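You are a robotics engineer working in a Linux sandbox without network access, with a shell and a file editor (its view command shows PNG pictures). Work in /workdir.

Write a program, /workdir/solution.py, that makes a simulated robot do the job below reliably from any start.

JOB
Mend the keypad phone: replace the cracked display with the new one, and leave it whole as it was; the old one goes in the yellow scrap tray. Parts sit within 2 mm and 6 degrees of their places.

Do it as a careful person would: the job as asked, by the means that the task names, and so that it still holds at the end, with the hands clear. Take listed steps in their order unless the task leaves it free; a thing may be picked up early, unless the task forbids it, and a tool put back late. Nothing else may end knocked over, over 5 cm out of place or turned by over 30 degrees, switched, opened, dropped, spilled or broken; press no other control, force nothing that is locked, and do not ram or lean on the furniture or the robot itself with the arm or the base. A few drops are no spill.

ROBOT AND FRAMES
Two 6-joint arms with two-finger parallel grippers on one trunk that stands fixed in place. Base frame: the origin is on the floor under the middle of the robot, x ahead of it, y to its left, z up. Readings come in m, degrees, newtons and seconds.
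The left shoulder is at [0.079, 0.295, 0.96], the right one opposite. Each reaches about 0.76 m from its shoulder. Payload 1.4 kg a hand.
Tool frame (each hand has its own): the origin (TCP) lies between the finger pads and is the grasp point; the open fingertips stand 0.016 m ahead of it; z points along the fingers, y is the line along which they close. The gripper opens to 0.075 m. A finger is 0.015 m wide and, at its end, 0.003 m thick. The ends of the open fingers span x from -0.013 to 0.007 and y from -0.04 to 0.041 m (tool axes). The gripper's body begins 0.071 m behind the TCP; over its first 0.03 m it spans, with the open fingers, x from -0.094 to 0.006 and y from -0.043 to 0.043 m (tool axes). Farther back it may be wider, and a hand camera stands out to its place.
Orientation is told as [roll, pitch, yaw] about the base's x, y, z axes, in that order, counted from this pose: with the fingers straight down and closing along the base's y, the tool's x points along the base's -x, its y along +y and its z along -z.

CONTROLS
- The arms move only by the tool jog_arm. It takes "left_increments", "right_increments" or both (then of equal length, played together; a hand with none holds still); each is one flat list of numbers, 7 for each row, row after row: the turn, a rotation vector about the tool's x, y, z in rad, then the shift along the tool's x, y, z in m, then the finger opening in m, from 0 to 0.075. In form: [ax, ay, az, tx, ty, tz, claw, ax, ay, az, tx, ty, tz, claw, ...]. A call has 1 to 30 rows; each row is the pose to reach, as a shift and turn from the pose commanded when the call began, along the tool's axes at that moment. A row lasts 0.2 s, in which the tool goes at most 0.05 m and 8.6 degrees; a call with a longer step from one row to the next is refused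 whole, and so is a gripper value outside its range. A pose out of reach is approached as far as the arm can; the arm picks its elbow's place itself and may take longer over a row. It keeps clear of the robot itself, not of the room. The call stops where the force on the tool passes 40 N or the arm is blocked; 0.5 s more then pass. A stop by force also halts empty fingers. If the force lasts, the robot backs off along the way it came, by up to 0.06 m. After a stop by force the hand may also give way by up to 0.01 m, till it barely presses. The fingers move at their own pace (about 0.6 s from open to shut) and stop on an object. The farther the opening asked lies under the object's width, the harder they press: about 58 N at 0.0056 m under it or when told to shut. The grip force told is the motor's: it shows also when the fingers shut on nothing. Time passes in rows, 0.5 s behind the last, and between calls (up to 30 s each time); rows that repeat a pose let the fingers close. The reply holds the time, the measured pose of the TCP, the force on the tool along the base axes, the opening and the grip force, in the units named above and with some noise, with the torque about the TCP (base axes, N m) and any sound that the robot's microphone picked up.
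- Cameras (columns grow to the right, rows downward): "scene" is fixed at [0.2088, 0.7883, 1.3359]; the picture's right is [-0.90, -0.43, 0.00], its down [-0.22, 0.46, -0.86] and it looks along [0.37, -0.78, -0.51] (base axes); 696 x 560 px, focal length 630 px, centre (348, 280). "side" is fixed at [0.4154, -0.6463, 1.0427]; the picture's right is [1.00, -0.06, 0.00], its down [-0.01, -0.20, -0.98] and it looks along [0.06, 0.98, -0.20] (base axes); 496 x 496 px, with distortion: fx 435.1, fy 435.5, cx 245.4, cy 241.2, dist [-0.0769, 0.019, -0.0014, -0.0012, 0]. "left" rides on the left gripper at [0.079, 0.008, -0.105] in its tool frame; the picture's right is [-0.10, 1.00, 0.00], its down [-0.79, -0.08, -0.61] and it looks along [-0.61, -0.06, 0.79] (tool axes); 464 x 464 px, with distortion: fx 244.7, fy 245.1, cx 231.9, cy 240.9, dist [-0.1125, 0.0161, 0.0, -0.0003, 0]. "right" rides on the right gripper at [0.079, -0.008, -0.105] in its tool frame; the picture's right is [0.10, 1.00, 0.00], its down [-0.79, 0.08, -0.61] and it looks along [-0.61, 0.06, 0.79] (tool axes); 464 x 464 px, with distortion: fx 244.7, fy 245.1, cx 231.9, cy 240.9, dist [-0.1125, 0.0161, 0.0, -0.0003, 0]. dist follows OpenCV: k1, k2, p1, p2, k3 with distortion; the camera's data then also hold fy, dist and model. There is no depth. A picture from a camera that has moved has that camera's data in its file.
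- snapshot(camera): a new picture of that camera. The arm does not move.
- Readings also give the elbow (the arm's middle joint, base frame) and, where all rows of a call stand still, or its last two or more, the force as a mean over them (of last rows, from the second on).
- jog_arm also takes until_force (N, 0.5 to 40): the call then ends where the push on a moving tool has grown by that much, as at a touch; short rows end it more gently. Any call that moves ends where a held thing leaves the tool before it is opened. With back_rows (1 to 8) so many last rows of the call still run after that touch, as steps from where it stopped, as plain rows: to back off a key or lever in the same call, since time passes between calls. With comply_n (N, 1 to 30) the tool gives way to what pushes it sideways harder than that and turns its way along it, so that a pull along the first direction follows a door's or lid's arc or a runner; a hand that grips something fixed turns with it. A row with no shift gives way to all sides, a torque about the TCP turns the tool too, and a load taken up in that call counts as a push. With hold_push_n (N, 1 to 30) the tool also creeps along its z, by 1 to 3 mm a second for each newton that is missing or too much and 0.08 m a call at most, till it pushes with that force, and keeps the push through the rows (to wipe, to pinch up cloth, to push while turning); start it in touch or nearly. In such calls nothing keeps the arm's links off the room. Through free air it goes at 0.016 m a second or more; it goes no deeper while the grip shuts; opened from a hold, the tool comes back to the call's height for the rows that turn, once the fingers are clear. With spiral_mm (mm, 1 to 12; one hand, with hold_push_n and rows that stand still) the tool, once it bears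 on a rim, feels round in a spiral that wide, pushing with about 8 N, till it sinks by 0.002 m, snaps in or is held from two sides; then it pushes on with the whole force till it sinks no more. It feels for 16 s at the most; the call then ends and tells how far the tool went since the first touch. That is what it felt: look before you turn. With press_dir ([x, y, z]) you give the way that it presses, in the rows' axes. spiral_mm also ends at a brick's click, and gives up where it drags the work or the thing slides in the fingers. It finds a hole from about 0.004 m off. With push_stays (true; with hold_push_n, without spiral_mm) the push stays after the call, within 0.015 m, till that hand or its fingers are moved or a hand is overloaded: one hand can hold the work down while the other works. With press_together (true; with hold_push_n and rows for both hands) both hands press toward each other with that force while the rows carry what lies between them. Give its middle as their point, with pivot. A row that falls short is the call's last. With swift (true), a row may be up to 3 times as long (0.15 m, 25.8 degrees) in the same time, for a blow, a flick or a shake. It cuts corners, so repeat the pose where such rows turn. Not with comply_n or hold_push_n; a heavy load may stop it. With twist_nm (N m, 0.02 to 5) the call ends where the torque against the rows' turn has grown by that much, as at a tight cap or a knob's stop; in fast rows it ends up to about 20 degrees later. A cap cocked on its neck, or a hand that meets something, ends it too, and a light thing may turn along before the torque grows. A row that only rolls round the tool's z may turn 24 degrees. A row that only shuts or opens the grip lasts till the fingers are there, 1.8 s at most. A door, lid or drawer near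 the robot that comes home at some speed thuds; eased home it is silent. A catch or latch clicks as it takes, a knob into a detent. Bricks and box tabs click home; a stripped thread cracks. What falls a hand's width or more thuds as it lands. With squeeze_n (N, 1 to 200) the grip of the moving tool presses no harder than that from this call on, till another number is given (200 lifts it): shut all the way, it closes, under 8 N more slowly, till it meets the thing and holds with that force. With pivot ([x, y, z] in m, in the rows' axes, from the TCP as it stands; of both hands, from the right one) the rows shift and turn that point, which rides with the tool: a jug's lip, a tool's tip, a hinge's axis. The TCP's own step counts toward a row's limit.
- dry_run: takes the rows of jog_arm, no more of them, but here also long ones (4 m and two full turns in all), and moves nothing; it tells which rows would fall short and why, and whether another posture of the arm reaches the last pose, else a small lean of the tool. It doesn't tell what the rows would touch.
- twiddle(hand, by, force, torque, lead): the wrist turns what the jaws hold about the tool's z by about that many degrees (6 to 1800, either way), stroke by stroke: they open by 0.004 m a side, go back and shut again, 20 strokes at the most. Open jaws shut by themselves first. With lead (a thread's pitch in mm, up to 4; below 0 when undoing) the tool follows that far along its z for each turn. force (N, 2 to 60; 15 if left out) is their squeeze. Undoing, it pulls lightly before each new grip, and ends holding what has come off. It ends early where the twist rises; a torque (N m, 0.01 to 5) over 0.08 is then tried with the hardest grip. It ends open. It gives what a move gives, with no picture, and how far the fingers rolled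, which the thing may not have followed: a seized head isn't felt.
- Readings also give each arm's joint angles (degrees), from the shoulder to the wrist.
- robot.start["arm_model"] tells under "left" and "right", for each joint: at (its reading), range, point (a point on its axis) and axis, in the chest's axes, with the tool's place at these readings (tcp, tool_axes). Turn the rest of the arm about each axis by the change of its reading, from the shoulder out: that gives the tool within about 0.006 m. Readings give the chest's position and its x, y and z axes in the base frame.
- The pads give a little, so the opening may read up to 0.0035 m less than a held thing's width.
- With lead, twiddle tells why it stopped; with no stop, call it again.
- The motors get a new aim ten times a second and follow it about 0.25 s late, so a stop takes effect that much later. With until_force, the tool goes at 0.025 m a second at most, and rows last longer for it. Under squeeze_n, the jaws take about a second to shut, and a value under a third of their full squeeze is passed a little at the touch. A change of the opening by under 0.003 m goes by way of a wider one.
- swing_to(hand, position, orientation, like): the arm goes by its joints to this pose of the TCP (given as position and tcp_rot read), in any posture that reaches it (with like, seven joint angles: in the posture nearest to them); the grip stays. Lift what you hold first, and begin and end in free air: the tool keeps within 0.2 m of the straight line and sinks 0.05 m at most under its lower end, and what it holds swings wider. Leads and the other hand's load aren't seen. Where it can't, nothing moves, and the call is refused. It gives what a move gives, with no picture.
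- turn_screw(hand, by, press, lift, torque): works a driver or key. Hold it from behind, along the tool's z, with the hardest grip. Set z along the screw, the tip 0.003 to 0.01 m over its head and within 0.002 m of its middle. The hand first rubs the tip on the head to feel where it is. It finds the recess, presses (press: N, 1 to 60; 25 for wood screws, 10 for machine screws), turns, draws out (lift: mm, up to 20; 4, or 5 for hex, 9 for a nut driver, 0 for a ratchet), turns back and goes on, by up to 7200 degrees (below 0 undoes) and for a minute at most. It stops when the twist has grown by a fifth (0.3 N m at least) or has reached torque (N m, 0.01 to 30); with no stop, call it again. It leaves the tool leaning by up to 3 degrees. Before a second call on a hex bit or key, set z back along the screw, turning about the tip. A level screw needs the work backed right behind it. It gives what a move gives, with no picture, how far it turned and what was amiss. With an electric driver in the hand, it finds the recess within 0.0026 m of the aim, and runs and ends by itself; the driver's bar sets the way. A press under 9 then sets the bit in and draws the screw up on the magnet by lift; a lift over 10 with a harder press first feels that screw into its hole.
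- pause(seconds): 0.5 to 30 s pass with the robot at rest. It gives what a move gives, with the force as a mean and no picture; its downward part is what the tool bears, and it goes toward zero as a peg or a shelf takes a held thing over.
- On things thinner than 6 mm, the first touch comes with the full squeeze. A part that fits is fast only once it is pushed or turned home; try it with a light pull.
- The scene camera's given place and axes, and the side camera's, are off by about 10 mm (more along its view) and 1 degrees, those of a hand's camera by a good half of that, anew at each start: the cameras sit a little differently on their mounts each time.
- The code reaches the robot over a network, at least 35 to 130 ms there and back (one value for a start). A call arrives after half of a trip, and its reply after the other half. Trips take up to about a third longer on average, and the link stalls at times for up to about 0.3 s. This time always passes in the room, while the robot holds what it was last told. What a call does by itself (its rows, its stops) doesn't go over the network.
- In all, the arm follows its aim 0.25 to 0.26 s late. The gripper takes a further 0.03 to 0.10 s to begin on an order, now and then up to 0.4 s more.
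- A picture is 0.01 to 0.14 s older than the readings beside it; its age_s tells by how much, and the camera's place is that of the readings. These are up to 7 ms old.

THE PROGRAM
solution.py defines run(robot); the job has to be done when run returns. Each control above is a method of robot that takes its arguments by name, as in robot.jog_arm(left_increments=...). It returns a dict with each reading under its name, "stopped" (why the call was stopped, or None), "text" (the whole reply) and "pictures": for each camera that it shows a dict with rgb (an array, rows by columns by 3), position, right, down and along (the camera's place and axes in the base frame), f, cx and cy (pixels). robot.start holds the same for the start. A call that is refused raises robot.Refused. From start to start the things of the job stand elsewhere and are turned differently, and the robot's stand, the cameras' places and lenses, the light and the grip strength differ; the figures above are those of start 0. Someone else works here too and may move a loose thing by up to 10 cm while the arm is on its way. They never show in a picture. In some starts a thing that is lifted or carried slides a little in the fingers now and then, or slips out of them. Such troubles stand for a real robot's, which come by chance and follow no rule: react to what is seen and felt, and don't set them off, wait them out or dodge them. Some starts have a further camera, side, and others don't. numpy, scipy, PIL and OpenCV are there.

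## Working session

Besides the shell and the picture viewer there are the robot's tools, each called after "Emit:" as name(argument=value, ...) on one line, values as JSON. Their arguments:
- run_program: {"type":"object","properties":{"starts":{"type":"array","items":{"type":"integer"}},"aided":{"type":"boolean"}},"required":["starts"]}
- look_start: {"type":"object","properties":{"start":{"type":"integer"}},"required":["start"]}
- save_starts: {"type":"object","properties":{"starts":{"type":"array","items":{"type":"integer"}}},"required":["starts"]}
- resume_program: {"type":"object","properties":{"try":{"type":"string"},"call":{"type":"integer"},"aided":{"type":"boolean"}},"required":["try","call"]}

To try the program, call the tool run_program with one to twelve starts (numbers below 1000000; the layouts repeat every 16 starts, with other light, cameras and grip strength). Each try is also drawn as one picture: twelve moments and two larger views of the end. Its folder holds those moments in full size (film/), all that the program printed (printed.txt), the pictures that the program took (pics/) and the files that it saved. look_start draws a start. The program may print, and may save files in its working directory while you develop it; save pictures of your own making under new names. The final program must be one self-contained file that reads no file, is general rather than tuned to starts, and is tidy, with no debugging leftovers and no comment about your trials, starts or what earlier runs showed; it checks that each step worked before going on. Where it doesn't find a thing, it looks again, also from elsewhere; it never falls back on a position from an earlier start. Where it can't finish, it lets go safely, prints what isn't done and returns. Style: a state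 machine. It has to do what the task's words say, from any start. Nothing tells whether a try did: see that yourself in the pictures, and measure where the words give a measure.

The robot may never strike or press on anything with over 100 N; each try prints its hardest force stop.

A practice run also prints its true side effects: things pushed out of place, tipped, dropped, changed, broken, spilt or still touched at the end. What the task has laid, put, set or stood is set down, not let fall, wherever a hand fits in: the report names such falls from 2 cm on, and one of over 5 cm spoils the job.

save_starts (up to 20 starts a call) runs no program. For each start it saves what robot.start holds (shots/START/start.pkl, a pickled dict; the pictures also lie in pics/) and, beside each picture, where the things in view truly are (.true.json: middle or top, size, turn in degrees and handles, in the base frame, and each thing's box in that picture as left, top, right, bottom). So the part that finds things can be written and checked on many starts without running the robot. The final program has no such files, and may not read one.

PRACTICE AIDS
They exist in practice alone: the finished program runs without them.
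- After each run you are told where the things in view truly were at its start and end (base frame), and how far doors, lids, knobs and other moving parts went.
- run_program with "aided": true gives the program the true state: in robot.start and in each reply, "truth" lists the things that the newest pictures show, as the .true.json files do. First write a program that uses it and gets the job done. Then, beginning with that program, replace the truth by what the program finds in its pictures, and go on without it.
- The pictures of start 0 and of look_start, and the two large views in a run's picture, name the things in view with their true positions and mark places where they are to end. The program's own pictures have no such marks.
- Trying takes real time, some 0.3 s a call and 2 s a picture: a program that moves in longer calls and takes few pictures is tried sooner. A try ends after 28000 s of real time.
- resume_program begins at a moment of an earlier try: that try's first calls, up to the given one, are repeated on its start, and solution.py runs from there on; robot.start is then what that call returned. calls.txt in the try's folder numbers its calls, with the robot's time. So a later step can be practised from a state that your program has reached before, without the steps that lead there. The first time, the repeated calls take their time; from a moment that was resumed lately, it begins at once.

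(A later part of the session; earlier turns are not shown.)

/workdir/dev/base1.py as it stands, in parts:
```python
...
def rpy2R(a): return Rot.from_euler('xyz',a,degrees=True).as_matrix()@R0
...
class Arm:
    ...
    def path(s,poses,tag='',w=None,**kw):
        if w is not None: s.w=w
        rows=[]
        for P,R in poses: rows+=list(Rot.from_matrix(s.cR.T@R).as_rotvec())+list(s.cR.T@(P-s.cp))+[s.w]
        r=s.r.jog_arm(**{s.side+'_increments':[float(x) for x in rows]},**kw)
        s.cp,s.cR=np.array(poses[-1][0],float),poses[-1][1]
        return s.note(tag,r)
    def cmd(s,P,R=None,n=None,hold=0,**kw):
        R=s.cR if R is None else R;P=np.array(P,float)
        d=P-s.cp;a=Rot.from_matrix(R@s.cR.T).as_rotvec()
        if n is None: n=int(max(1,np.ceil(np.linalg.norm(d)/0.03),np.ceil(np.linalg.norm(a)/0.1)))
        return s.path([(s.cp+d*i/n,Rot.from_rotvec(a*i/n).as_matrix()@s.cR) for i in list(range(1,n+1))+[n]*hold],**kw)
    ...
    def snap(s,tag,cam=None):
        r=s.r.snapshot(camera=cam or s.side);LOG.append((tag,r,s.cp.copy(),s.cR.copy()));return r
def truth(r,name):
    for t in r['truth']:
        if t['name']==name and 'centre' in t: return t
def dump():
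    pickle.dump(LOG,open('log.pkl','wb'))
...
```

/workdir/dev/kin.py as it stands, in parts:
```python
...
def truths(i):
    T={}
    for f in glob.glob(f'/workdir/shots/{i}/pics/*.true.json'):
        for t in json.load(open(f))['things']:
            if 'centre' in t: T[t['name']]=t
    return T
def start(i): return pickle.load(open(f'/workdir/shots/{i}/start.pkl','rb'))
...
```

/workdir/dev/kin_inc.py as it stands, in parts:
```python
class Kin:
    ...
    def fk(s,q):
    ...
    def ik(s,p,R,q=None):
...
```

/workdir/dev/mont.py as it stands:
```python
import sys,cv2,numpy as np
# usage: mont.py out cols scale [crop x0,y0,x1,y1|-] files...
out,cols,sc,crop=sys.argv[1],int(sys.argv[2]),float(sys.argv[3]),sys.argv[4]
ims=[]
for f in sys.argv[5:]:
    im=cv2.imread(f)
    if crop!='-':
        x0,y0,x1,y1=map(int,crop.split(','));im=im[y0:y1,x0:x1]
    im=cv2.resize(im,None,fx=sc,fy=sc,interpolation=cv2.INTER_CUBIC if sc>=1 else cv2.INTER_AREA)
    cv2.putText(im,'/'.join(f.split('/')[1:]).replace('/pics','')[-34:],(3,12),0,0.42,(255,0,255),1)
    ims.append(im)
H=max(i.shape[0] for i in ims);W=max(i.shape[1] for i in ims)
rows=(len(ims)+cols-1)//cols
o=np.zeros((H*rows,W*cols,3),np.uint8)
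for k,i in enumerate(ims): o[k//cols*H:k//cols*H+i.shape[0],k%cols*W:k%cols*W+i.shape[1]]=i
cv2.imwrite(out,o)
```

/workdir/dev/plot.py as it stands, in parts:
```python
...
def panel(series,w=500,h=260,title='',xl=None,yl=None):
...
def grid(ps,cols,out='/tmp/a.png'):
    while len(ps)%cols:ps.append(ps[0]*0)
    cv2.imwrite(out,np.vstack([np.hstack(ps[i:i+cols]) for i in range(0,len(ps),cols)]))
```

```bash
cd /workdir; grep -v '^up' $(ls -d runs/* | tail -1)/say.txt | sed 's/ w 0.*//; s/ t .* err/ err/' | tr -s ' '
```

```text
above err [-2.4 1.6 2.9] [-0.3 0.5 -0.1] q [12.4, 41.1, 0.0, 72.2, 57.4, 91.7, 12.2] F [-5.4, 1.9, -0.6]
zero err [-1.5 1.3 3. ] [-0.4 0.4 -0.1] q [12.4, 41.2, 0.0, 72.0, 57.4, 91.7, 12.2] F [-3.3, 1.4, 0.0]
zero err [-1.5 1.2 3. ] [-0.4 0.4 -0.2] q [12.4, 41.2, 0.0, 72.0, 57.4, 91.7, 12.2] F [-4.0, 1.3, -0.7]
zero err [-1.4 1.2 3.1] [-0.4 0.4 -0.2] q [12.4, 41.2, 0.0, 72.0, 57.4, 91.7, 12.2] F [-3.0, 1.5, 0.1]
zero err [-1.4 1.2 3.1] [-0.4 0.4 -0.2] q [12.4, 41.2, 0.0, 72.0, 57.3, 91.7, 12.2] F [-3.8, 0.2, -1.3]
zero err [-1.4 1.1 3.1] [-0.4 0.4 -0.2] q [12.4, 41.2, 0.0, 72.0, 57.3, 91.7, 12.2] F [-3.5, 1.0, -0.2]
zero err [-1.4 1.1 3.1] [-0.4 0.4 -0.2] q [12.4, 41.2, 0.0, 72.0, 57.3, 91.7, 12.2] F [-3.8, 1.0, -1.4]
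zero err [-1.3 1. 3.1] [-0.4 0.4 -0.2] q [12.4, 41.2, 0.0, 72.0, 57.3, 91.7, 12.2] F [-3.7, 0.4, -0.9]
zero err [-1.3 1. 3.1] [-0.4 0.4 -0.2] q [12.4, 41.2, 0.0, 72.0, 57.3, 91.7, 12.2] F [-3.3, 1.5, -1.3]
tiny err [-1.3 1. 3.1] [-0.4 0.4 -0.2] q [12.4, 41.2, 0.0, 72.0, 57.3, 91.7, 12.2] F [-3.4, 1.2, -0.3]
tiny err [-1.3 0.9 3.1] [-0.4 0.4 -0.2] q [12.4, 41.2, 0.0, 71.9, 57.3, 91.7, 12.2] F [-3.1, 1.0, -0.1]
tiny err [-1.2 0.9 3.1] [-0.4 0.4 -0.2] q [12.4, 41.2, 0.0, 71.9, 57.3, 91.7, 12.2] F [-3.5, 1.2, -0.5]
tiny err [-1.2 0.9 3.1] [-0.4 0.4 -0.2] q [12.4, 41.2, 0.0, 71.9, 57.3, 91.7, 12.2] F [-3.9, 1.6, -0.3]
tiny err [-1.2 0.8 3.1] [-0.4 0.4 -0.2] q [12.5, 41.2, 0.0, 71.9, 57.3, 91.7, 12.2] F [-3.0, 0.5, -0.3]
tiny err [-1.2 0.8 3.1] [-0.4 0.4 -0.2] q [12.5, 41.2, 0.0, 71.9, 57.3, 91.7, 12.2] F [-3.4, 0.5, -0.4]
tiny err [-1.1 0.8 3.1] [-0.4 0.4 -0.2] q [12.5, 41.2, 0.0, 71.9, 57.3, 91.7, 12.2] F [-2.7, 0.5, -0.6]
tiny err [-1.1 0.8 3.1] [-0.4 0.4 -0.2] q [12.5, 41.3, 0.0, 71.9, 57.3, 91.7, 12.2] F [-3.3, 1.5, -0.1]
tiny err [-1.2 0.7 3.1] [-0.4 0.4 -0.2] q [12.5, 41.3, 0.0, 71.9, 57.3, 91.7, 12.2] F [-3.1, 0.8, -0.4]
tiny err [-1.2 0.7 3.1] [-0.4 0.4 -0.2] q [12.5, 41.3, 0.0, 71.9, 57.3, 91.7, 12.2] F [-3.0, 0.6, 0.0]
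dn n1 h0 err [-0.9 1. 1. ] [-0.1 0.1 -0.1] q [12.5, 41.1, 0.0, 72.5, 56.6, 92.0, 12.2] F [6.4, -0.8, 0.6]
dn n1 h0 err [-0.6 0.9 0.2] [-0.1 0. -0.1] q [12.5, 41.2, 0.0, 72.7, 56.3, 92.0, 12.2] F [2.5, 0.8, 0.4]
dn n1 h0 err [0.8 0.7 1.9] [-0.2 -0.2 -0.1] q [12.5, 41.2, 0.0, 72.2, 56.5, 92.0, 12.2] F [2.2, -0.1, 0.9]
dn n1 h0 err [ 2.1 -0.2 4.5] [-0.2 -0.5 -0.2] q [12.6, 41.2, 0.0, 71.7, 56.8, 92.0, 12.2] F [4.1, -0.4, 2.0]
dn n1 h0 err [ 1.7 -1.2 3.1] [-0.2 -0.4 -0.2] q [12.7, 41.2, 0.0, 71.9, 56.6, 92.0, 12.3] F [-0.8, 1.2, 0.2]
dn n1 h0 err [ 1.8 -0.5 4.1] [-0.3 -0.5 -0.2] q [12.7, 41.2, 0.0, 71.8, 56.8, 92.0, 12.4] F [3.1, -0.1, 1.2]
dn n10 h0 err [ 1.2 -0.7 3.8] [-0.2 -0.3 -0.1] q [12.7, 41.2, 0.0, 71.8, 56.9, 92.0, 12.4] F [0.6, -0.8, 0.7]
dn n10 h0 err [-1. -0.8 1.2] [-0.1 0. -0.2] q [12.8, 41.2, 0.0, 72.5, 56.6, 92.0, 12.4] F [-1.1, 1.4, 1.0]
dn n10 h0 err [ 1. -1.2 4. ] [-0.2 -0.3 -0.2] q [12.8, 41.2, 0.0, 71.7, 57.0, 92.0, 12.4] F [0.7, 0.6, -0.1]
dn n10 h0 err [ 0.6 -0.7 3.7] [-0.2 -0.2 -0.1] q [12.7, 41.2, 0.0, 71.9, 56.9, 92.0, 12.4] F [1.3, -0.5, 0.4]
dn n10 h0 err [-0.1 -0.5 2.7] [-0.2 -0.1 -0.1] q [12.7, 41.2, 0.0, 72.1, 56.8, 92.0, 12.4] F [1.9, -0.3, 0.8]
dn n10 h0 err [ 0.7 -0.8 3.2] [-0.2 -0.3 -0.2] q [12.7, 41.2, 0.0, 72.0, 56.8, 92.0, 12.4] F [0.2, 0.0, 2.0]
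dn n3 h4 err [ 0.1 -0.5 1.2] [-0.2 -0.2 -0.1] q [12.7, 41.2, 0.0, 72.4, 56.5, 92.0, 12.4] F [0.6, -0.5, -0.5]
dn n3 h4 err [ 1.3 -0.9 3.7] [-0.2 -0.4 -0.1] q [12.7, 41.2, 0.0, 71.9, 56.8, 92.0, 12.4] F [1.3, 0.2, 0.2]
dn n3 h4 err [ 0.1 -0.2 3. ] [-0.2 -0.1 -0.1] q [12.7, 41.2, 0.0, 72.0, 56.9, 92.0, 12.4] F [0.9, -0.5, 1.2]
dn n3 h4 err [ 0.1 -0.8 2.4] [-0.1 -0.1 -0.2] q [12.7, 41.2, 0.0, 72.1, 56.8, 92.0, 12.4] F [2.9, 0.2, 0.5]
dn n3 h4 err [ 0.2 -0.5 3.2] [-0.2 -0.1 -0.1] q [12.7, 41.2, 0.0, 72.0, 56.9, 92.0, 12.4] F [1.0, -0.7, 1.6]
dn n3 h4 err [-0.1 -0.5 1.6] [-0.1 -0.1 -0.1] q [12.7, 41.2, 0.0, 72.4, 56.5, 92.1, 12.4] F [1.1, 0.2, 0.7]
dither err [ 0.8 0.3 -2. ] [0. 0. 0.] q [12.6, 41.7, 0.0, 72.3, 56.3, 92.2, 12.5] F [-1.1, 0.1, -0.4]
dither err [-1.8 -0.6 -1.1] [0. 0.2 0. ] q [12.8, 41.3, 0.0, 72.8, 56.4, 92.2, 12.6] F [-2.5, 0.6, -0.5]
dither err [-3.1 -0.6 -3.8] [0.2 0.8 0. ] q [12.8, 41.7, 0.0, 72.7, 56.6, 92.2, 12.7] F [-1.7, 0.6, -0.7]
dither err [-1. -0. -0.7] [0.2 0.4 0. ] q [12.7, 41.7, 0.0, 72.1, 56.9, 92.3, 12.5] F [-2.6, -0.2, -0.6]
dither err [ 2.3 1.7 -0.4] [-0.1 -0.3 0.1] q [12.4, 41.6, 0.0, 72.1, 56.2, 92.1, 12.3] F [2.1, -0.3, 0.1]
dither err [-1.6 -0.5 -1.3] [-0.1 0.4 -0.1] q [12.7, 41.5, 0.0, 72.5, 56.6, 92.0, 12.5] F [-1.8, -0.4, -0.7]
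```

```bash
cd /workdir; cat dev/base1.py dev/kin_inc.py > solution.py; cat >> solution.py <<'EOF'
def run(robot):
    A=Arm(robot,'left');K=Kin(robot.start,'left')
    P=np.array([0.49,0.2,0.87]);R=rpy2R([0,-10,0])
    A.cmd(P,R,tag='above')
    q0,e=K.ik(P,R)
    sg=np.array([1,1,-1,1,1,1.])
    k=0;d=1
    for n in (30,15,8,4,2):
      for i in range(24):
        k1=k+d*0.12
        A.path([K.fk(q0+sg*(k+(k1-k)*(j+1)/n))[:2] for j in range(n)],tag=f'n{n}')
        k=k1
      d=-d
    dump()
EOF
cat > dev/id3.py <<'EOF'
import sys;sys.path.insert(0,'dev')
from kin import *;from plot import *;from base1 import rpy2R
ps=[]
for run in sorted(glob.glob('runs/*'))[-1:]:
    st=start(int(run.split('start')[1]));K=Kin(st,'left');L=pickle.load(open(run+'/log.pkl','rb'))
    Q=[];C=[];E=[]
    for tag,r,cp,cR in L[1:]:
        qj=np.array(r['left_joint angles'])[K.idx]
        q,e=K.ik(np.array(r['left_position']),rpy2R(r['left_tcp_rot']),qj);Q.append(q);E.append(1000*(np.array(r['left_position'])-cp))
        C.append(K.ik(cp,cR,qj)[0])
    Q=np.array(Q);C=np.array(C);E=np.array(E);x=np.arange(len(Q))
    for j in range(6): ps.append(panel([(x,(Q-C)[:,j])],title=f'j{j}',h=200))
    for j in range(3): ps.append(panel([(x,E[:,j])],title='xyz'[j],h=200))
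grid(ps,3)
EOF
```

```text
(no output)
```

Emit:
run_program(starts=[1], aided=true)

```text
start 1: the program ran to its end; ended at 355 s after 121 calls; force stops 0; side effects: none; picture: runs/008_start1/film.png
truly, at the start (base frame, m): rubber keypad middle [0.468, 0.2, 0.78], turned -90.0 degrees; new display middle [0.38, 0.077, 0.756], turned -109.0 degrees; steel display frame middle [0.49, 0.2, 0.777], turned -90.0 degrees; red front cover middle [0.49, 0.2, 0.777], turned -90.0 degrees; cracked display middle [0.516, 0.2, 0.777], turned -90.0 degrees; yellow scrap tray top [0.542, 0.03, 0.744], turned -105.0 degrees; green spares mat middle [0.38, 0.077, 0.747], turned -109.0 degrees; green ribbed mat middle [0.435, 0.454, 0.749], turned -104.0 degrees; yellow scrap tray middle [0.542, 0.03, 0.754], turned -105.0 degrees
truly, at the end (base frame, m): rubber keypad middle [0.468, 0.2, 0.78], turned -90.0 degrees; new display middle [0.38, 0.077, 0.756], turned -109.0 degrees; steel display frame middle [0.49, 0.2, 0.777], turned -90.0 degrees; red front cover middle [0.49, 0.2, 0.777], turned -90.0 degrees; cracked display middle [0.516, 0.2, 0.777], turned -90.0 degrees; yellow scrap tray top [0.542, 0.03, 0.744], turned -105.0 degrees; green spares mat middle [0.38, 0.077, 0.747], turned -109.0 degrees; yellow scrap tray middle [0.542, 0.03, 0.754], turned -105.0 degrees; keypad phone leaflet middle [0.793, 0.18, 0.873], turned -73.0 degrees; green ribbed mat middle [0.435, 0.454, 0.749], turned -104.0 degrees
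```

```bash
cd /workdir; python3 dev/id3.py
```

```text
(no output)
```

View /tmp/a.png

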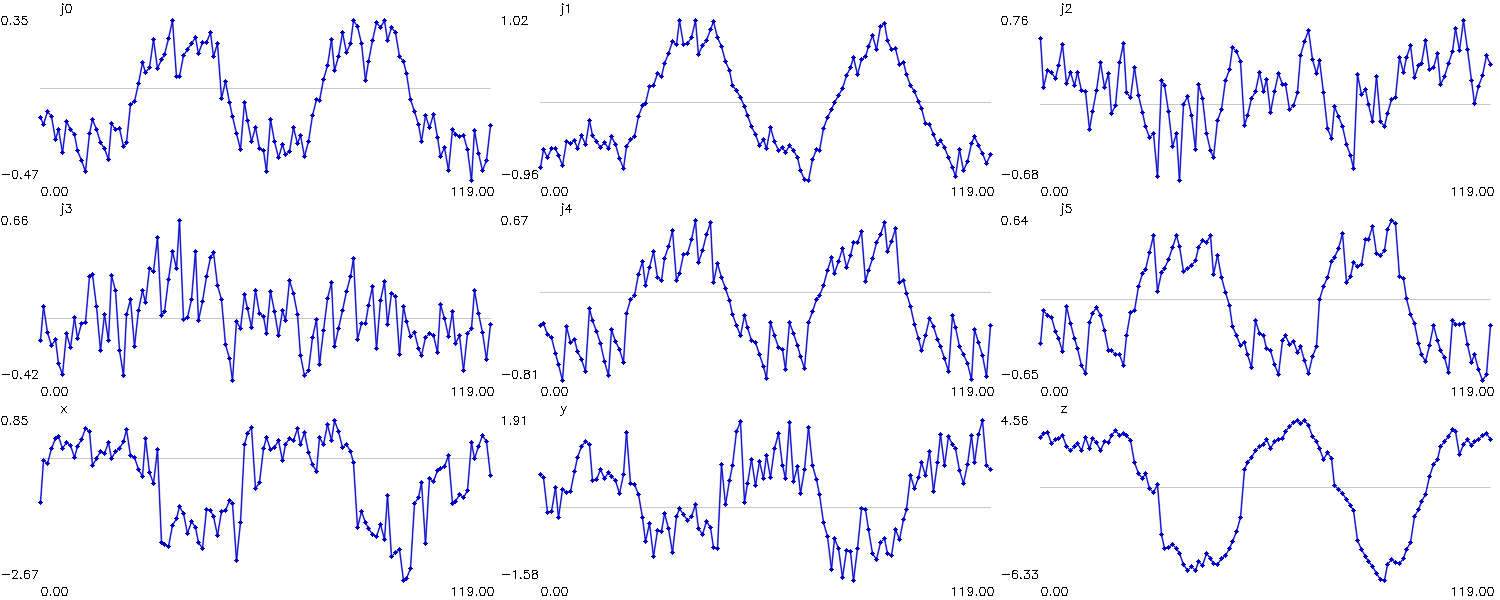

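```bash
cd /workdir; cat dev/base1.py dev/kin_inc.py > solution.py; cat >> solution.py <<'EOF'
def run(robot):
    A=Arm(robot,'left');K=Kin(robot.start,'left')
    T=lambda n:np.array(truth(robot.start,n)['centre'])
    c=T('red front cover')
    def view(c,d,rpy,tag):
        R=rpy2R(rpy);P=c+np.array(d)-0.016*R[:,2]
        print(tag,K.ik(P,R)[1])
        if np.linalg.norm(P-A.cp)>0.12: A.cmd((P+A.cp)/2+[0,0,0.04],R)
        A.cmd(P,R,hold=1);A.snap(tag)
    view(c,[0,0,0.05],[0,0,0],'v')
    view(c,[0.02,0,0.03],[0,25,0],'v')
    view(c,[0.0,0,0.03],[0,-20,0],'v')
    view(c,[0.02,0.03,0.035],[0,0,50],'v')
    view(c,[0.0,0.05,0.035],[0,-15,90],'v')
    view(c,[0.02,-0.03,0.035],[0,0,-50],'v')
    view(c,[0.0,-0.05,0.035],[0,-15,-90],'v')
    m=T('green ribbed mat')
    view(m,[0.03,0,0.12],[0,0,0],'m')
    view(m,[0.03,0,0.06],[0,10,0],'m')
    view(m,[0.0,0.06,0.06],[0,0,70],'m')
    s=T('new display')
    view(s,[0.02,0,0.05],[0,0,0],'s')
    view(s,[0.0,0,0.02],[0,0,20],'s')
    view(s,[0.0,-0.03,0.02],[0,-15,-70],'s')
    dump()
EOF
```

```text
(no output)
```

Emit:
run_program(starts=[3], aided=true)

```text
start 3: the program ran to its end; ended at 40 s after 29 calls; force stops 0; side effects: none; picture: runs/009_start3/film.png
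truly, at the start (base frame, m): rubber keypad middle [0.418, 0.2, 0.78], turned -90.0 degrees; new display middle [0.35, -0.022, 0.756], turned -69.0 degrees; steel display frame middle [0.44, 0.2, 0.777], turned -90.0 degrees; red front cover middle [0.44, 0.2, 0.777], turned -90.0 degrees; cracked display middle [0.466, 0.2, 0.777], turned -90.0 degrees; yellow scrap tray top [0.492, -0.028, 0.744], turned -109.0 degrees; green spares mat middle [0.35, -0.022, 0.747], turned -69.0 degrees; green ribbed mat middle [0.383, 0.407, 0.749], turned -78.0 degrees; yellow scrap tray middle [0.492, -0.028, 0.754], turned -109.0 degrees
truly, at the end (base frame, m): rubber keypad middle [0.418, 0.2, 0.78], turned -90.0 degrees; new display middle [0.35, -0.022, 0.756], turned -69.0 degrees; steel display frame middle [0.44, 0.2, 0.777], turned -90.0 degrees; red front cover middle [0.44, 0.2, 0.777], turned -90.0 degrees; cracked display middle [0.466, 0.2, 0.777], turned -90.0 degrees; yellow scrap tray top [0.492, -0.028, 0.744], turned -109.0 degrees; green spares mat middle [0.35, -0.022, 0.747], turned -69.0 degrees; yellow scrap tray middle [0.492, -0.028, 0.754], turned -109.0 degrees; green ribbed mat middle [0.383, 0.407, 0.749], turned -78.0 degrees; keypad phone leaflet middle [0.74, 0.122, 0.873], turned -105.0 degrees
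v 2.7074691983936365e-07
v 0.1446427796869129
v 1.9155943344317227e-08
v 7.336433260055042e-07
v 1.3116870834889705e-07
v 3.170087515043588e-08
v 1.9285814191033715e-08
m 1.8097926621191156e-07
m 6.728961125139781e-08
m 5.721363157885371e-08
s 8.44202414651605e-08
s 5.4082018854888556e-08
s 1.5890377203007364e-08
```

```bash
cd /workdir; r=$(ls -d runs/* | tail -1); python3 dev/mont.py /tmp/a.png 4 1 0,0,464,340 $(ls $r/pics/*left.png | sed -n '3,14p')
```

```text
(no output)
```

View /tmp/a.png

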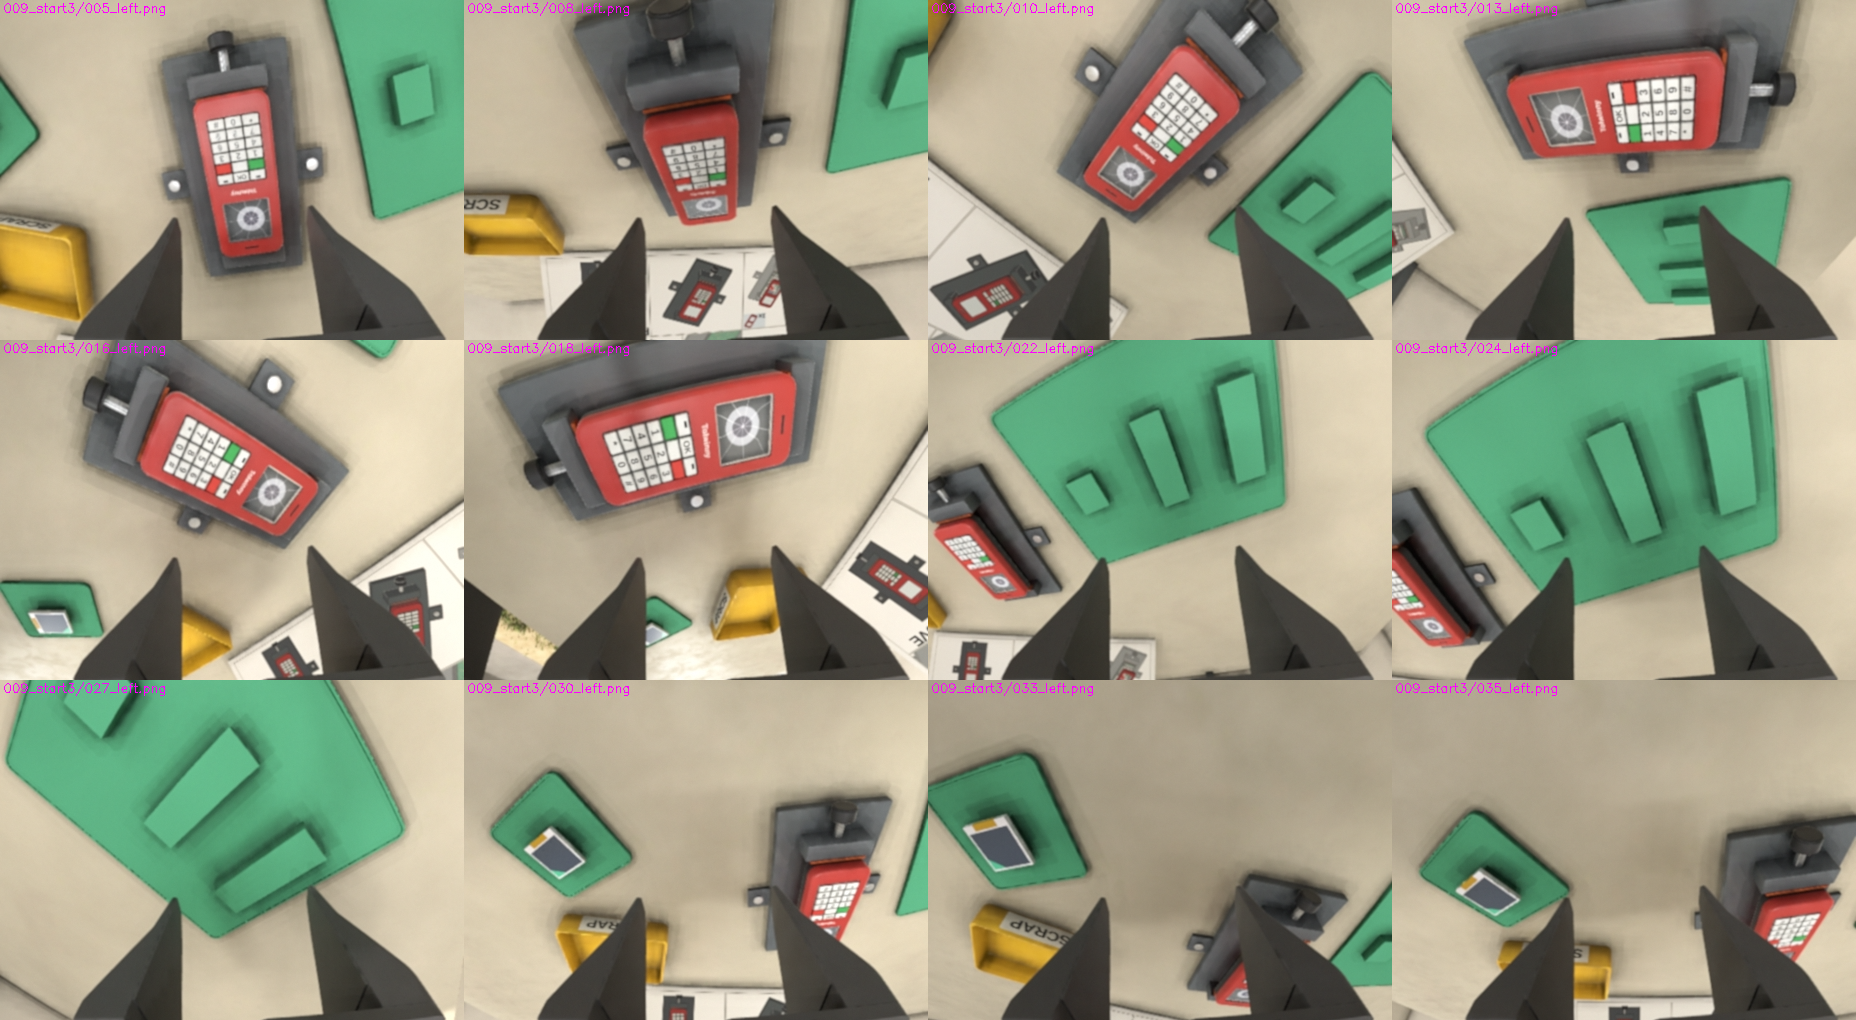

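```bash
cd /workdir; cat > dev/vis0.py <<'EOF'
import numpy as np,cv2,json,pickle,glob
from scipy.spatial.transform import Rotation as Rot
from scipy.ndimage import map_coordinates,gaussian_filter
from scipy.optimize import least_squares
np.set_printoptions(precision=2,suppress=True,linewidth=170)
def se3(R=None,p=(0,0,0)):
    T=np.eye(4);T[:3,3]=p
    if R is not None:T[:3,:3]=R
    return T
def twist(x): return se3(Rot.from_rotvec(x[3:6]).as_matrix(),x[:3])
def untwist(T): return np.r_[T[:3,3],Rot.from_matrix(T[:3,:3]).as_rotvec()]
inv=np.linalg.inv
def app(T,P): return np.asarray(P)@T[:3,:3].T+T[:3,3]
def show(T): 
    x=untwist(T);return np.r_[x[:3]*1000,np.degrees(x[3:])]
class Pic:
    def __init__(s,d):
        if isinstance(d,str):
            f=d;d=json.load(open(f.replace('.png','.json')));d['rgb']=cv2.imread(f)[:,:,::-1]
        s.rgb=np.asarray(d['rgb']).astype(np.float32);s.f=np.array([d['f'],d.get('fy',d['f'])]);s.c=np.array([d['cx'],d['cy']])-0.5
        s.dist=np.array(d.get('dist',[0]*5),float)
        u,_,vt=np.linalg.svd(np.array([d['right'],d['down'],d['along']]).T);s.T=se3(u@vt,d['position'])
    def proj(s,P):
        x,y=P[...,0]/P[...,2],P[...,1]/P[...,2];r=x*x+y*y;k1,k2,p1,p2,k3=s.dist;g=1+r*(k1+r*(k2+r*k3))
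        return np.stack([x*g+2*p1*x*y+p2*(r+2*x*x),y*g+p1*(r+2*y*y)+2*p2*x*y],-1)*s.f+s.c
    def ray(s,uv):
        K=np.array([[s.f[0],0,s.c[0]],[0,s.f[1],s.c[1]],[0,0,1]])
        n=cv2.undistortPointsIter(np.array(uv,float).reshape(-1,1,2),K,s.dist,None,None,(3,30,1e-6)).reshape(-1,2)
        return np.c_[n,np.ones(len(n))]
def rect(pic,Tco,z,xr,yr,res=0.00015):
    # x runs right, y runs up
    xs=np.arange(xr[0],xr[1],res);ys=np.arange(yr[1],yr[0],-res)
    X,Y=np.meshgrid(xs,ys);uv=pic.proj(app(Tco,np.stack([X,Y,X*0+z],-1))).astype(np.float32)
    im=np.clip(cv2.remap(pic.rgb,uv[...,0],uv[...,1],cv2.INTER_CUBIC),0,255).astype(np.uint8)[:,:,::-1].copy()
    for m in range(int(np.ceil(xr[0]*200)),int(xr[1]*200)+1):
        u=int(round((m/200-xr[0])/res));cv2.line(im,(u,0),(u,8),(255,0,255));cv2.line(im,(u,len(ys)-8),(u,len(ys)),(255,0,255))
        if m%2==0:cv2.putText(im,str(m*5),(u-8,20),0,.35,(255,0,255))
        for n in range(int(np.ceil(yr[0]*100)),int(yr[1]*100)+1):
            if m%2==0: cv2.circle(im,(u,int(round((yr[1]-n/100)/res))),1,(255,255,0),-1)
    for m in range(int(np.ceil(yr[0]*200)),int(yr[1]*200)+1):
        v=int(round((yr[1]-m/200)/res));cv2.line(im,(0,v),(8,v),(255,0,255))
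        if m%2==0:cv2.putText(im,str(m*5),(10,v+4),0,.35,(255,0,255))
    return im
EOF
cat > dev/m1.py <<'EOF'
import sys;sys.path.insert(0,'dev')
from vis0 import *
pic=Pic('runs/003_start1/pics/010_left.png')
z=lambda p:(np.array(p,float)+.5)/3.2-.5+[120,0]
obs=z([(46,143),(570,57),(258,877),(553,855),(124,611),(621,556),(237,452),(437,428),(280,668),(451,650),(154,254),(476,203),(172,338),(480,297)])
T0=inv(pic.T)@se3(None,[0.49,0.2,0.74])
def model(m):
    x0,x1,w,h,by,bz,k0,k1,kw,j0,j1,jw,jz=m
    return np.array([(x0,-w,h),(x0,w,h),(x1,-w,h),(x1,w,h),(0,-by,bz),(0,by,bz),(k0,-kw,43),(k0,kw,43),(k1,-kw,43),(k1,kw,43),(j0,-jw,jz),(j0,jw,jz),(j1,-jw,jz),(j1,jw,jz)])/1000
m0=np.array([-95,80,45,8,55,5,-43,-1,16,-72,-58,27,32.])
def res(x): return np.r_[(pic.proj(app(T0@twist(x[:6]),model(x[6:])))-obs).ravel(),(x[6:]-m0)/10,x[:3]/.004,x[3:6]/.05,(x[12]+x[13])/2+22]
r=least_squares(res,np.r_[np.zeros(6),m0]);print(show(twist(r.x[:6])),r.x[6:],r.fun[:28])
T=T0@twist(r.x[:6])
cv2.imwrite('/tmp/a.png',np.vstack([rect(pic,T,0.042,(-.11,.1),(-.032,.032)),rect(pic,T,r.x[9]/1000,(-.11,.1),(-.07,.07))]))
EOF
python3 dev/m1.py
```

```text
[-3.93  2.07 -0.59  0.92  1.32  1.48] [-93.43  89.42  44.58  11.96  58.89   6.5  -43.24  -1.16  16.67 -73.74 -60.25  26.09  29.38] [ 0.   -0.38 -0.29  0.34 -0.57  0.3   0.13 -0.24  0.35 -0.13  0.31  0.12 -0.37  0.29 -0.11 -0.15  0.53 -0.14  0.18  0.08 -0.36 -0.44 -0.09  0.5   0.25  0.26  0.04 -0.29]
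```

View /tmp/a.png

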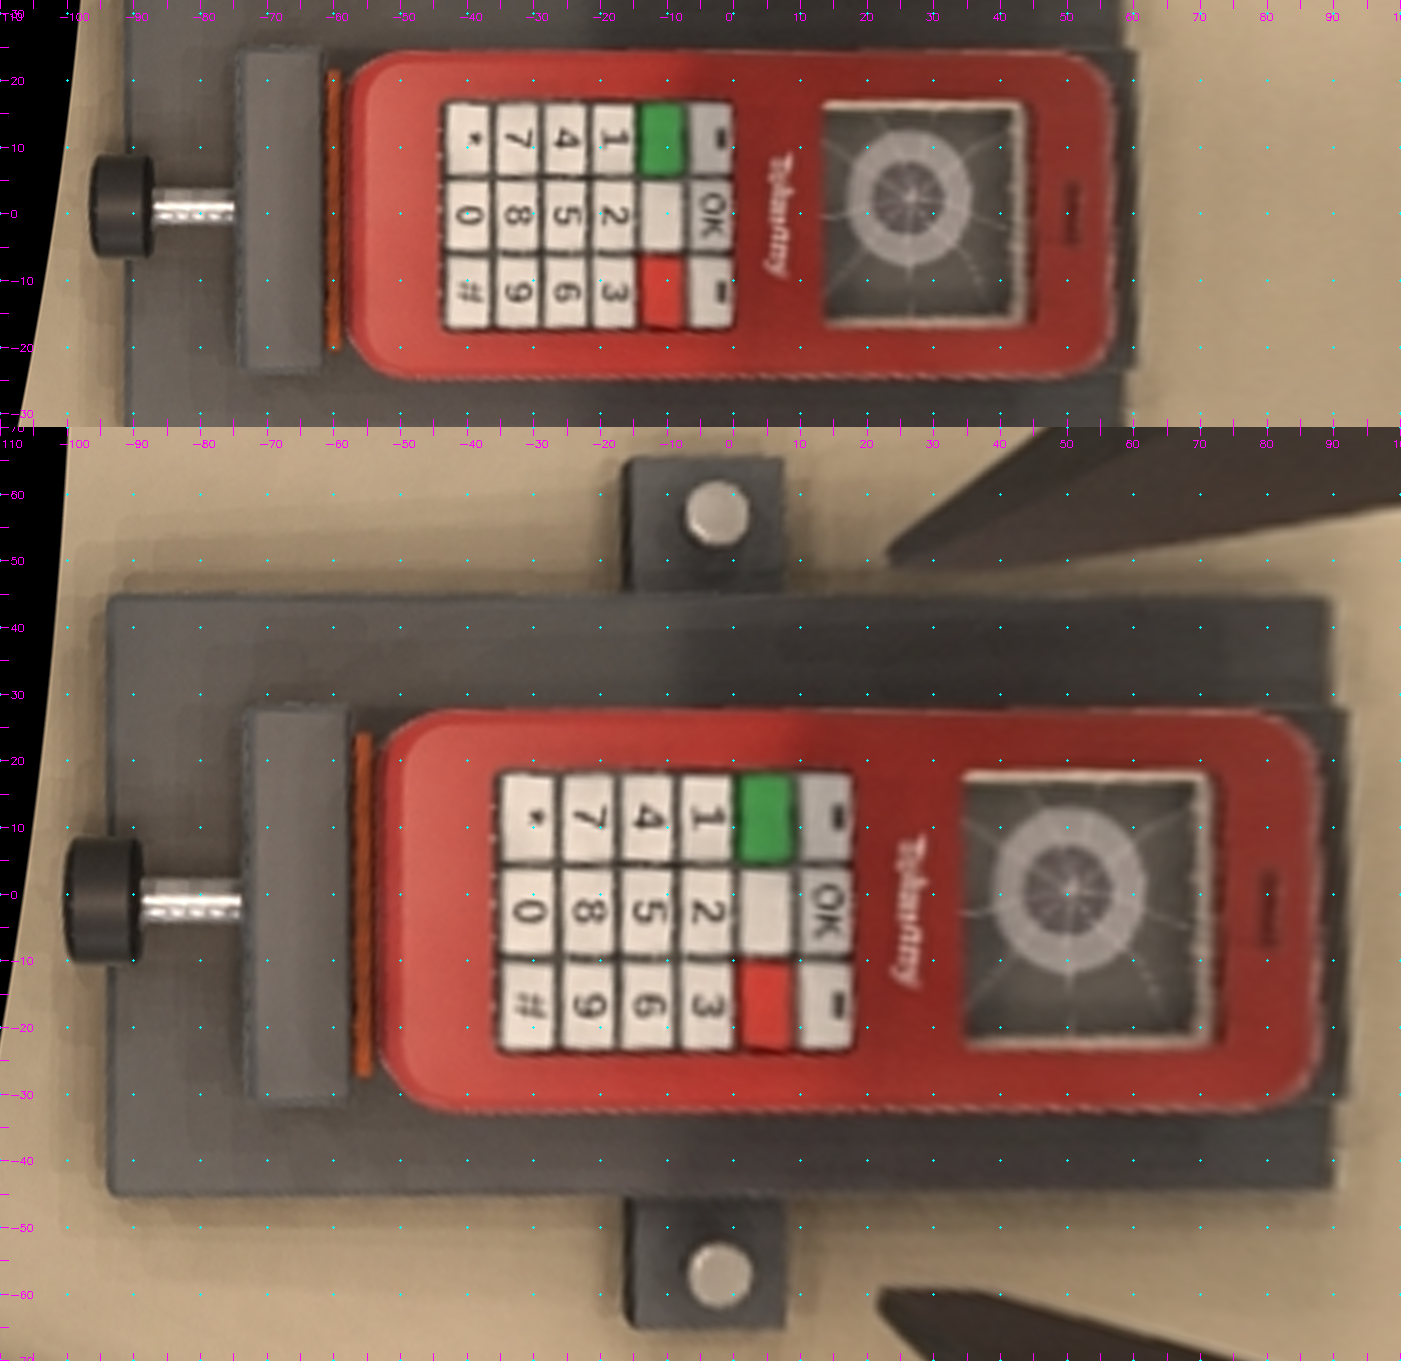

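```bash
cd /workdir; cat > dev/edge0.py <<'EOF'
from vis0 import *
DARK=-np.ones(3)/3;LIGHT=np.ones(3)/3;RED=np.array([1,-.5,-.5]);GREEN=np.array([-.75,1,-.25])
def box(x0,x1,y0,y1,r=0):
    if r==0: return [(x0,y0),(x1,y0),(x1,y1),(x0,y1),(x0,y0)]
    o=[]
    for k,(cx,cy) in enumerate([(x1-r,y0+r),(x1-r,y1-r),(x0+r,y1-r),(x0+r,y0+r)]):
        o+=[(cx+r*np.cos(a),cy+r*np.sin(a)) for a in np.linspace(k-1,k,4)*np.pi/2]
    return o+o[:1]
def circle(x,y,r): return [(x+r*np.cos(a),y+r*np.sin(a)) for a in np.linspace(0,2*np.pi,13)]
CNT={}
def wall(key,line,z0,z1,ch,step=3,margin=1.0,only=None):
    """rows: x y z0 z1 tx ty r g b ; material on the left"""
    line=np.array(line,float);out=[]
    for k,(a,b) in enumerate(zip(line,line[1:])):
        if only is not None and k not in only: continue
        L=np.linalg.norm(b-a);n=CNT.setdefault((key,k),max(1,int((L-2*margin)/step)+1))
        s=np.linspace(margin,L-margin,n) if n>1 else np.array([L/2])
        t=(b-a)/max(L,1e-9)
        for u in s: out.append(np.r_[(a+t*u)/1000,z0/1000,z1/1000,t,ch])
    return np.array(out)
def edges(M,Tco):
    eye=inv(Tco)[:3,3];n=np.c_[M[:,5],-M[:,4]]
    facing=((eye[:2]-M[:,:2])*n).sum(1)>0
    return np.c_[M[:,:2],np.where(facing,M[:,2],M[:,3])],np.c_[M[:,4:6],0*facing]
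def hidden(P,eye,boxes):
    h=np.zeros(len(P),bool)
    for b in boxes:
        b=np.array(b,float).reshape(3,2)/1000;d=eye-P
        with np.errstate(all='ignore'):
            a=(b[:,0]-P)/d;c=(b[:,1]-P)/d
        lo=np.minimum(a,c).max(1);hi=np.maximum(a,c).min(1)
        h|=(hi>lo)&(hi>0.01)&(lo>-1e-3)
    return h
def search(pic,Tco,M,L,boxes=(),mask=None,thr=3):
    P,t=edges(M,Tco);uv=pic.proj(app(Tco,P));d=pic.proj(app(Tco,P+t*1e-4))-uv;d/=np.linalg.norm(d,axis=1)[:,None]
    n=np.c_[d[:,1],-d[:,0]]   # towards the material (camera above)
    s=np.arange(-L-1,L+1.01,0.5)
    g=uv[:,None,None]+n[:,None,None]*s[None,:,None,None]+d[:,None,None]*np.array([-1.5,0,1.5])[None,None,:,None]
    v=np.stack([map_coordinates(pic.rgb[...,c],[g[...,1],g[...,0]],order=1,mode='nearest').mean(2) for c in range(3)],-1)
    v=(v*M[:,None,6:9]).sum(-1);gr=(v[:,3:]-v[:,:-3])/1.5;sm=(s[3:]+s[:-3])/2
    pk=(gr[:,1:-1]>=gr[:,:-2])&(gr[:,1:-1]>=gr[:,2:])
    sc=np.where(pk,gr[:,1:-1]*np.exp(-.5*(sm[1:-1]/L)**2),0);k=sc.argmax(1)+1;i=np.arange(len(k))
    a,b,c=gr[i,k-1],gr[i,k],gr[i,k+1];off=sm[k]+0.25*(a-c)/np.minimum(a-2*b+c,-1e-6)
    H,W=pic.rgb.shape[:2]
    vis=(uv>3).all(1)&(uv[:,0]<W-4)&(uv[:,1]<H-4)&~hidden(P,inv(Tco)[:3,3],boxes)&(app(Tco,P)[:,2]>.02)
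    if mask is not None: vis&=mask[np.clip(uv[:,1].astype(int),0,H-1),np.clip(uv[:,0].astype(int),0,W-1)]==0
    ok=vis&(sc.max(1)>0)&(b>thr)
    return dict(uv=uv,n=n,q=uv+n*off[:,None],ok=ok,vis=vis,g=b,off=off)
def resid(pic,Tco,M,m):
    P,_=edges(M,Tco);return (((pic.proj(app(Tco,P))-m['q'])*m['n']).sum(1))[m['ok']]
def fit(pic,T,M,boxes=(),mask=None,Ls=(10,6,3,2,2),sig=(.01,.01,.01,.1,.1,.1)):
    T0=T.copy();x=np.zeros(6)
    for L in Ls:
        m=search(pic,T0@twist(x),M,L,boxes,mask)
        x=least_squares(lambda x:np.r_[resid(pic,T0@twist(x),M,m),x/np.array(sig)],x,loss='cauchy',f_scale=max(.3,L/5),x_scale=np.array([1,1,1,10,10,10])*1e-3,max_nfev=15).x
    return T0@twist(x),m
def coarse(pic,T,M,boxes=(),rng=.016,st=.001,yaws=(-4,-2,0,2,4),mask=None):
    P,t=edges(M,T);m=search(pic,T,M,2,boxes,mask);v=m['vis'];P=P[v];n=m['n'][v];w=M[v,6:9]
    im=gaussian_filter(pic.rgb,(1.2,1.2,0));gy,gx=np.gradient(im,axis=(0,1));H,W=im.shape[:2]
    g=np.arange(-rng,rng+1e-9,st);D=np.stack(np.meshgrid(g,g,[0]),-1).reshape(-1,3);best=(-1,None)
    for y in yaws:
        Q=P@Rot.from_euler('z',y,degrees=True).as_matrix().T
        uv=np.round(pic.proj(app(T,Q[None]+D[:,None]))).astype(int);u=np.clip(uv[...,0],0,W-1);vv=np.clip(uv[...,1],0,H-1)
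        s=np.clip((gx[vv,u]*w).sum(-1)*n[:,0]+(gy[vv,u]*w).sum(-1)*n[:,1],-3,8).mean(1)
        k=s.argmax()
        if s[k]>best[0]:best=(s[k],T@twist(np.r_[D[k],0,0,np.radians(y)]))
    return best[1],best[0]
def overlay(pic,ms,sc=2,crop=None):
    im=cv2.resize(pic.rgb.astype(np.uint8)[:,:,::-1],None,fx=sc,fy=sc,interpolation=cv2.INTER_CUBIC)
    for m in ms:
      for p,ok,v,o in zip(m['uv'],m['ok'],m['vis'],m['off']):
        if v: cv2.circle(im,tuple(np.round(((p+.5)*sc-.5)*16).astype(int)),16,(0,255,0) if ok and abs(o)<.7 else (0,255,255) if ok else (255,0,255),-1,cv2.LINE_AA,4)
    if crop: im=im[int(crop[1]*sc):int(crop[3]*sc),int(crop[0]*sc):int(crop[2]*sc)]
    return im
def tile(ims,cols,out='/tmp/a.png'):
    H=max(i.shape[0] for i in ims);W=max(i.shape[1] for i in ims);o=np.zeros((H*((len(ims)+cols-1)//cols),W*cols,3),np.uint8)
    for k,i in enumerate(ims): o[k//cols*H:k//cols*H+i.shape[0],k%cols*W:k%cols*W+i.shape[1]]=i
    cv2.imwrite(out,o)
def bundle(views,model,par,free,its=(3,2,2),psig=3):
    """views: [pic,T,boxes,mask]; model(par,i)->M"""
    par=dict(par);p0=np.array([par[k] for k in free],float)
    for L in its:
        ms=[search(v[0],v[1],model(par,i),L,v[2],v[3]) for i,v in enumerate(views)]
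        for it in range(4):
            n=len(free);N=n+6*len(views);A=np.zeros((N,N));b=np.zeros(N);rs=[]
            for i,(v,m) in enumerate(zip(views,ms)):
                M=model(par,i);r=resid(v[0],v[1],M,m);J=np.zeros((len(r),N));rs.append(r)
                for j,k in enumerate(free): J[:,j]=(resid(v[0],v[1],model({**par,k:par[k]+.01},i),m)-r)/.01
                for j in range(6): J[:,n+6*i+j]=(resid(v[0],v[1]@twist(np.eye(6)[j]*1e-5),M,m)-r)/1e-5
                J[np.abs(J[:,:n]).max(1)>30 if n else slice(0)]=0;J[np.abs(J[:,n:]).max(1)>2e4]=0
                w=1/(1+(r/.35)**2);A+=J.T@(J*w[:,None]);b+=J.T@(w*r)
            A[:n,:n]+=np.eye(n)/psig**2*.1;b[:n]+=(np.array([par[k] for k in free])-p0)/psig**2*.1
            A[n:,n:]+=np.eye(N-n)*10
            d=-np.linalg.solve(A,b)
            for j,k in enumerate(free):par[k]+=d[j]
            for i,v in enumerate(views):v[1]=v[1]@twist(d[n+6*i:n+6*i+6])
    sd=np.sqrt(np.diag(np.linalg.inv(A)))[:n]*.4
    print('mad',[round(float(np.median(np.abs(r))),2) for r in rs])
    print(', '.join(f'{k}={par[k]:.2f}({s:.2f})' for k,s in zip(free,sd)))
    return par,ms
def fingermask(pic):
    g=(pic.rgb.max(2)<85).astype(np.uint8);g[:200]=0
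    m=np.zeros_like(g);m[300:]=1
    cv2.fillPoly(m,[np.array([(150,195),(190,195),(195,340),(60,340)]),np.array([(290,190),(325,190),(440,340),(305,340)])],1)
    return m
EOF
cat > dev/m2.py <<'EOF'
import sys;sys.path.insert(0,'dev')
from edge0 import *
from kin import truths
par=dict(x0=-93,x1=89,w=45,h=10,tx=11,ty=68,th=3,by=58.9,bz=6,br=4.8,cl=56,cw=24,cr=9,cz0=33,cz1=40.5,ox0=-58.5,ox1=-56.5,oy=22,oz=30,kx=-22,kpx=7.2,kpy=11.6,kl=3.1,kw=5.2,kz=43,bx=0,tc=0)
def model(p,i=0):
    globals().update(p)
    o=[wall('p1',[(tc+tx+3,-w),(x1,-w),(x1,w),(tc+tx+3,w)],0,h,DARK,4,3),wall('p2',[(tc-tx-3,w),(x0,w),(x0,12)],0,h,DARK,4,3),wall('p3',[(x0,-12),(x0,-w),(tc-tx-3,-w)],0,h,DARK,4,3),
     wall('t1',[(tc+tx,w+4),(tc+tx,ty),(tc-tx,ty),(tc-tx,w+4)],0,th,DARK,3,2),wall('t2',[(tc-tx,-w-4),(tc-tx,-ty),(tc+tx,-ty),(tc+tx,-w-4)],0,th,DARK,3,2),
     wall('b1',circle(bx,by,br),bz,bz,LIGHT),wall('b2',circle(bx,-by,br),bz,bz,LIGHT),
     wall('c',box(-cl,cl,-cw,cw,cr),cz0,cz1,RED,4,only=[0,1,2,3,4,5,6,7,8,9,10,12,13,14,15])]
    for a in range(6):
        for b in (-1,0,1):
            if a==4 and b:continue
            cx=kx+(a-2.5)*kpx;cy=b*kpy
            o.append(wall(('k',a,b),box(cx-kl,cx+kl,cy-kw,cy+kw),kz,kz,LIGHT,5,2.5))
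    return np.vstack(o)
BOX=[(-55,55,-23,23,10,41),(-74,-58,-27,27,10,31),(58,74,-27,27,10,31),(-100,-86,-9,9,12,30),(-90,86,-44,44,0,9.5)]
if __name__=='__main__':
  views=[]
  for run,st,fs in(('003_start1',1,[3,6,10]),('009_start3',3,[2,5,8,10,13,16,18])):
    c=truths(st)['red front cover']['centre']
    for f in glob.glob(f'runs/{run}/pics/*left.png'):
        if int(f.split('/')[-1][:3]) not in fs and not(st==3 and int(f.split('/')[-1][:3]) in(3,)):continue
        pic=Pic(f);T0=inv(pic.T)@se3(None,[c[0],c[1],.74]);mk=fingermask(pic);M=model(par)
        T,s=coarse(pic,T0,M[:-64],BOX,mask=mk);T,m=fit(pic,T,M[:-64],BOX,mk);T,m=fit(pic,T,M,BOX,mk,Ls=(2,2))
        print(f,round(s,1),show(inv(T0)@T),m['ok'].sum(),m['vis'].sum());views.append([pic,T,BOX,mk])
  par,ms=bundle(views,model,par,[k for k in par if k not in('cl','cw','kz')])
  pickle.dump((par,[(v[0],v[1]) for v in views]),open('/tmp/m2.pkl','wb'))
  tile([overlay(v[0],[m],1.7,(60,0,420,300)) for v,m in list(zip(views,ms))[:6]],3)
EOF
python3 dev/m2.py
```

```text
runs/003_start1/pics/006_left.png 5.7 [-5.19  2.89  2.51  0.71  1.02  1.53] 308 310
runs/003_start1/pics/010_left.png 5.4 [-4.91  1.91  2.56  0.69  1.07  1.47] 285 289
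runs/003_start1/pics/003_left.png 6.1 [-7.37  2.63  3.15  0.76  0.78  1.44] 335 336
runs/009_start3/pics/008_left.png 4.8 [-0.97  5.22 -6.41 -1.85  0.9   2.56] 281 310
runs/009_start3/pics/018_left.png 5.6 [-1.95  5.86 -3.19  0.89  2.34  3.32] 262 280
runs/009_start3/pics/013_left.png 5.3 [-1.84  0.74 -3.69 -1.32  0.06  3.07] 255 267
runs/009_start3/pics/010_left.png 5.7 [-2.83  2.84 -3.77 -1.68  0.46  3.67] 270 301
runs/009_start3/pics/005_left.png 5.4 [-4.83  7.12  5.14 -1.33  1.24  3.76] 254 310
runs/009_start3/pics/016_left.png 5.8 [-1.61  6.49 -1.72  1.21  1.22  3.5 ] 255 309
runs/009_start3/pics/003_left.png 5.8 [-4.89  4.94  0.78 -1.96  1.7   3.72] 286 316
mad [0.11, 0.14, 0.12, 0.23, 0.22, 0.21, 0.16, 0.16, 0.28, 0.21]
x0=-92.20(0.10), x1=94.43(0.24), w=45.40(0.06), h=5.83(0.22), tx=12.23(0.06), ty=67.32(0.10), th=3.07(0.21), by=57.28(0.08), bz=6.68(0.18), br=4.82(0.03), cr=7.60(0.14), cz0=35.77(0.21), cz1=40.16(0.11), ox0=-58.50(3.79), ox1=-56.50(3.79), oy=22.00(3.79), oz=30.00(3.79), kx=-22.54(0.07), kpx=6.97(0.01), kpy=10.98(0.02), kl=2.81(0.01), kw=4.79(0.02), bx=0.31(0.09), tc=0.34(0.07)
```

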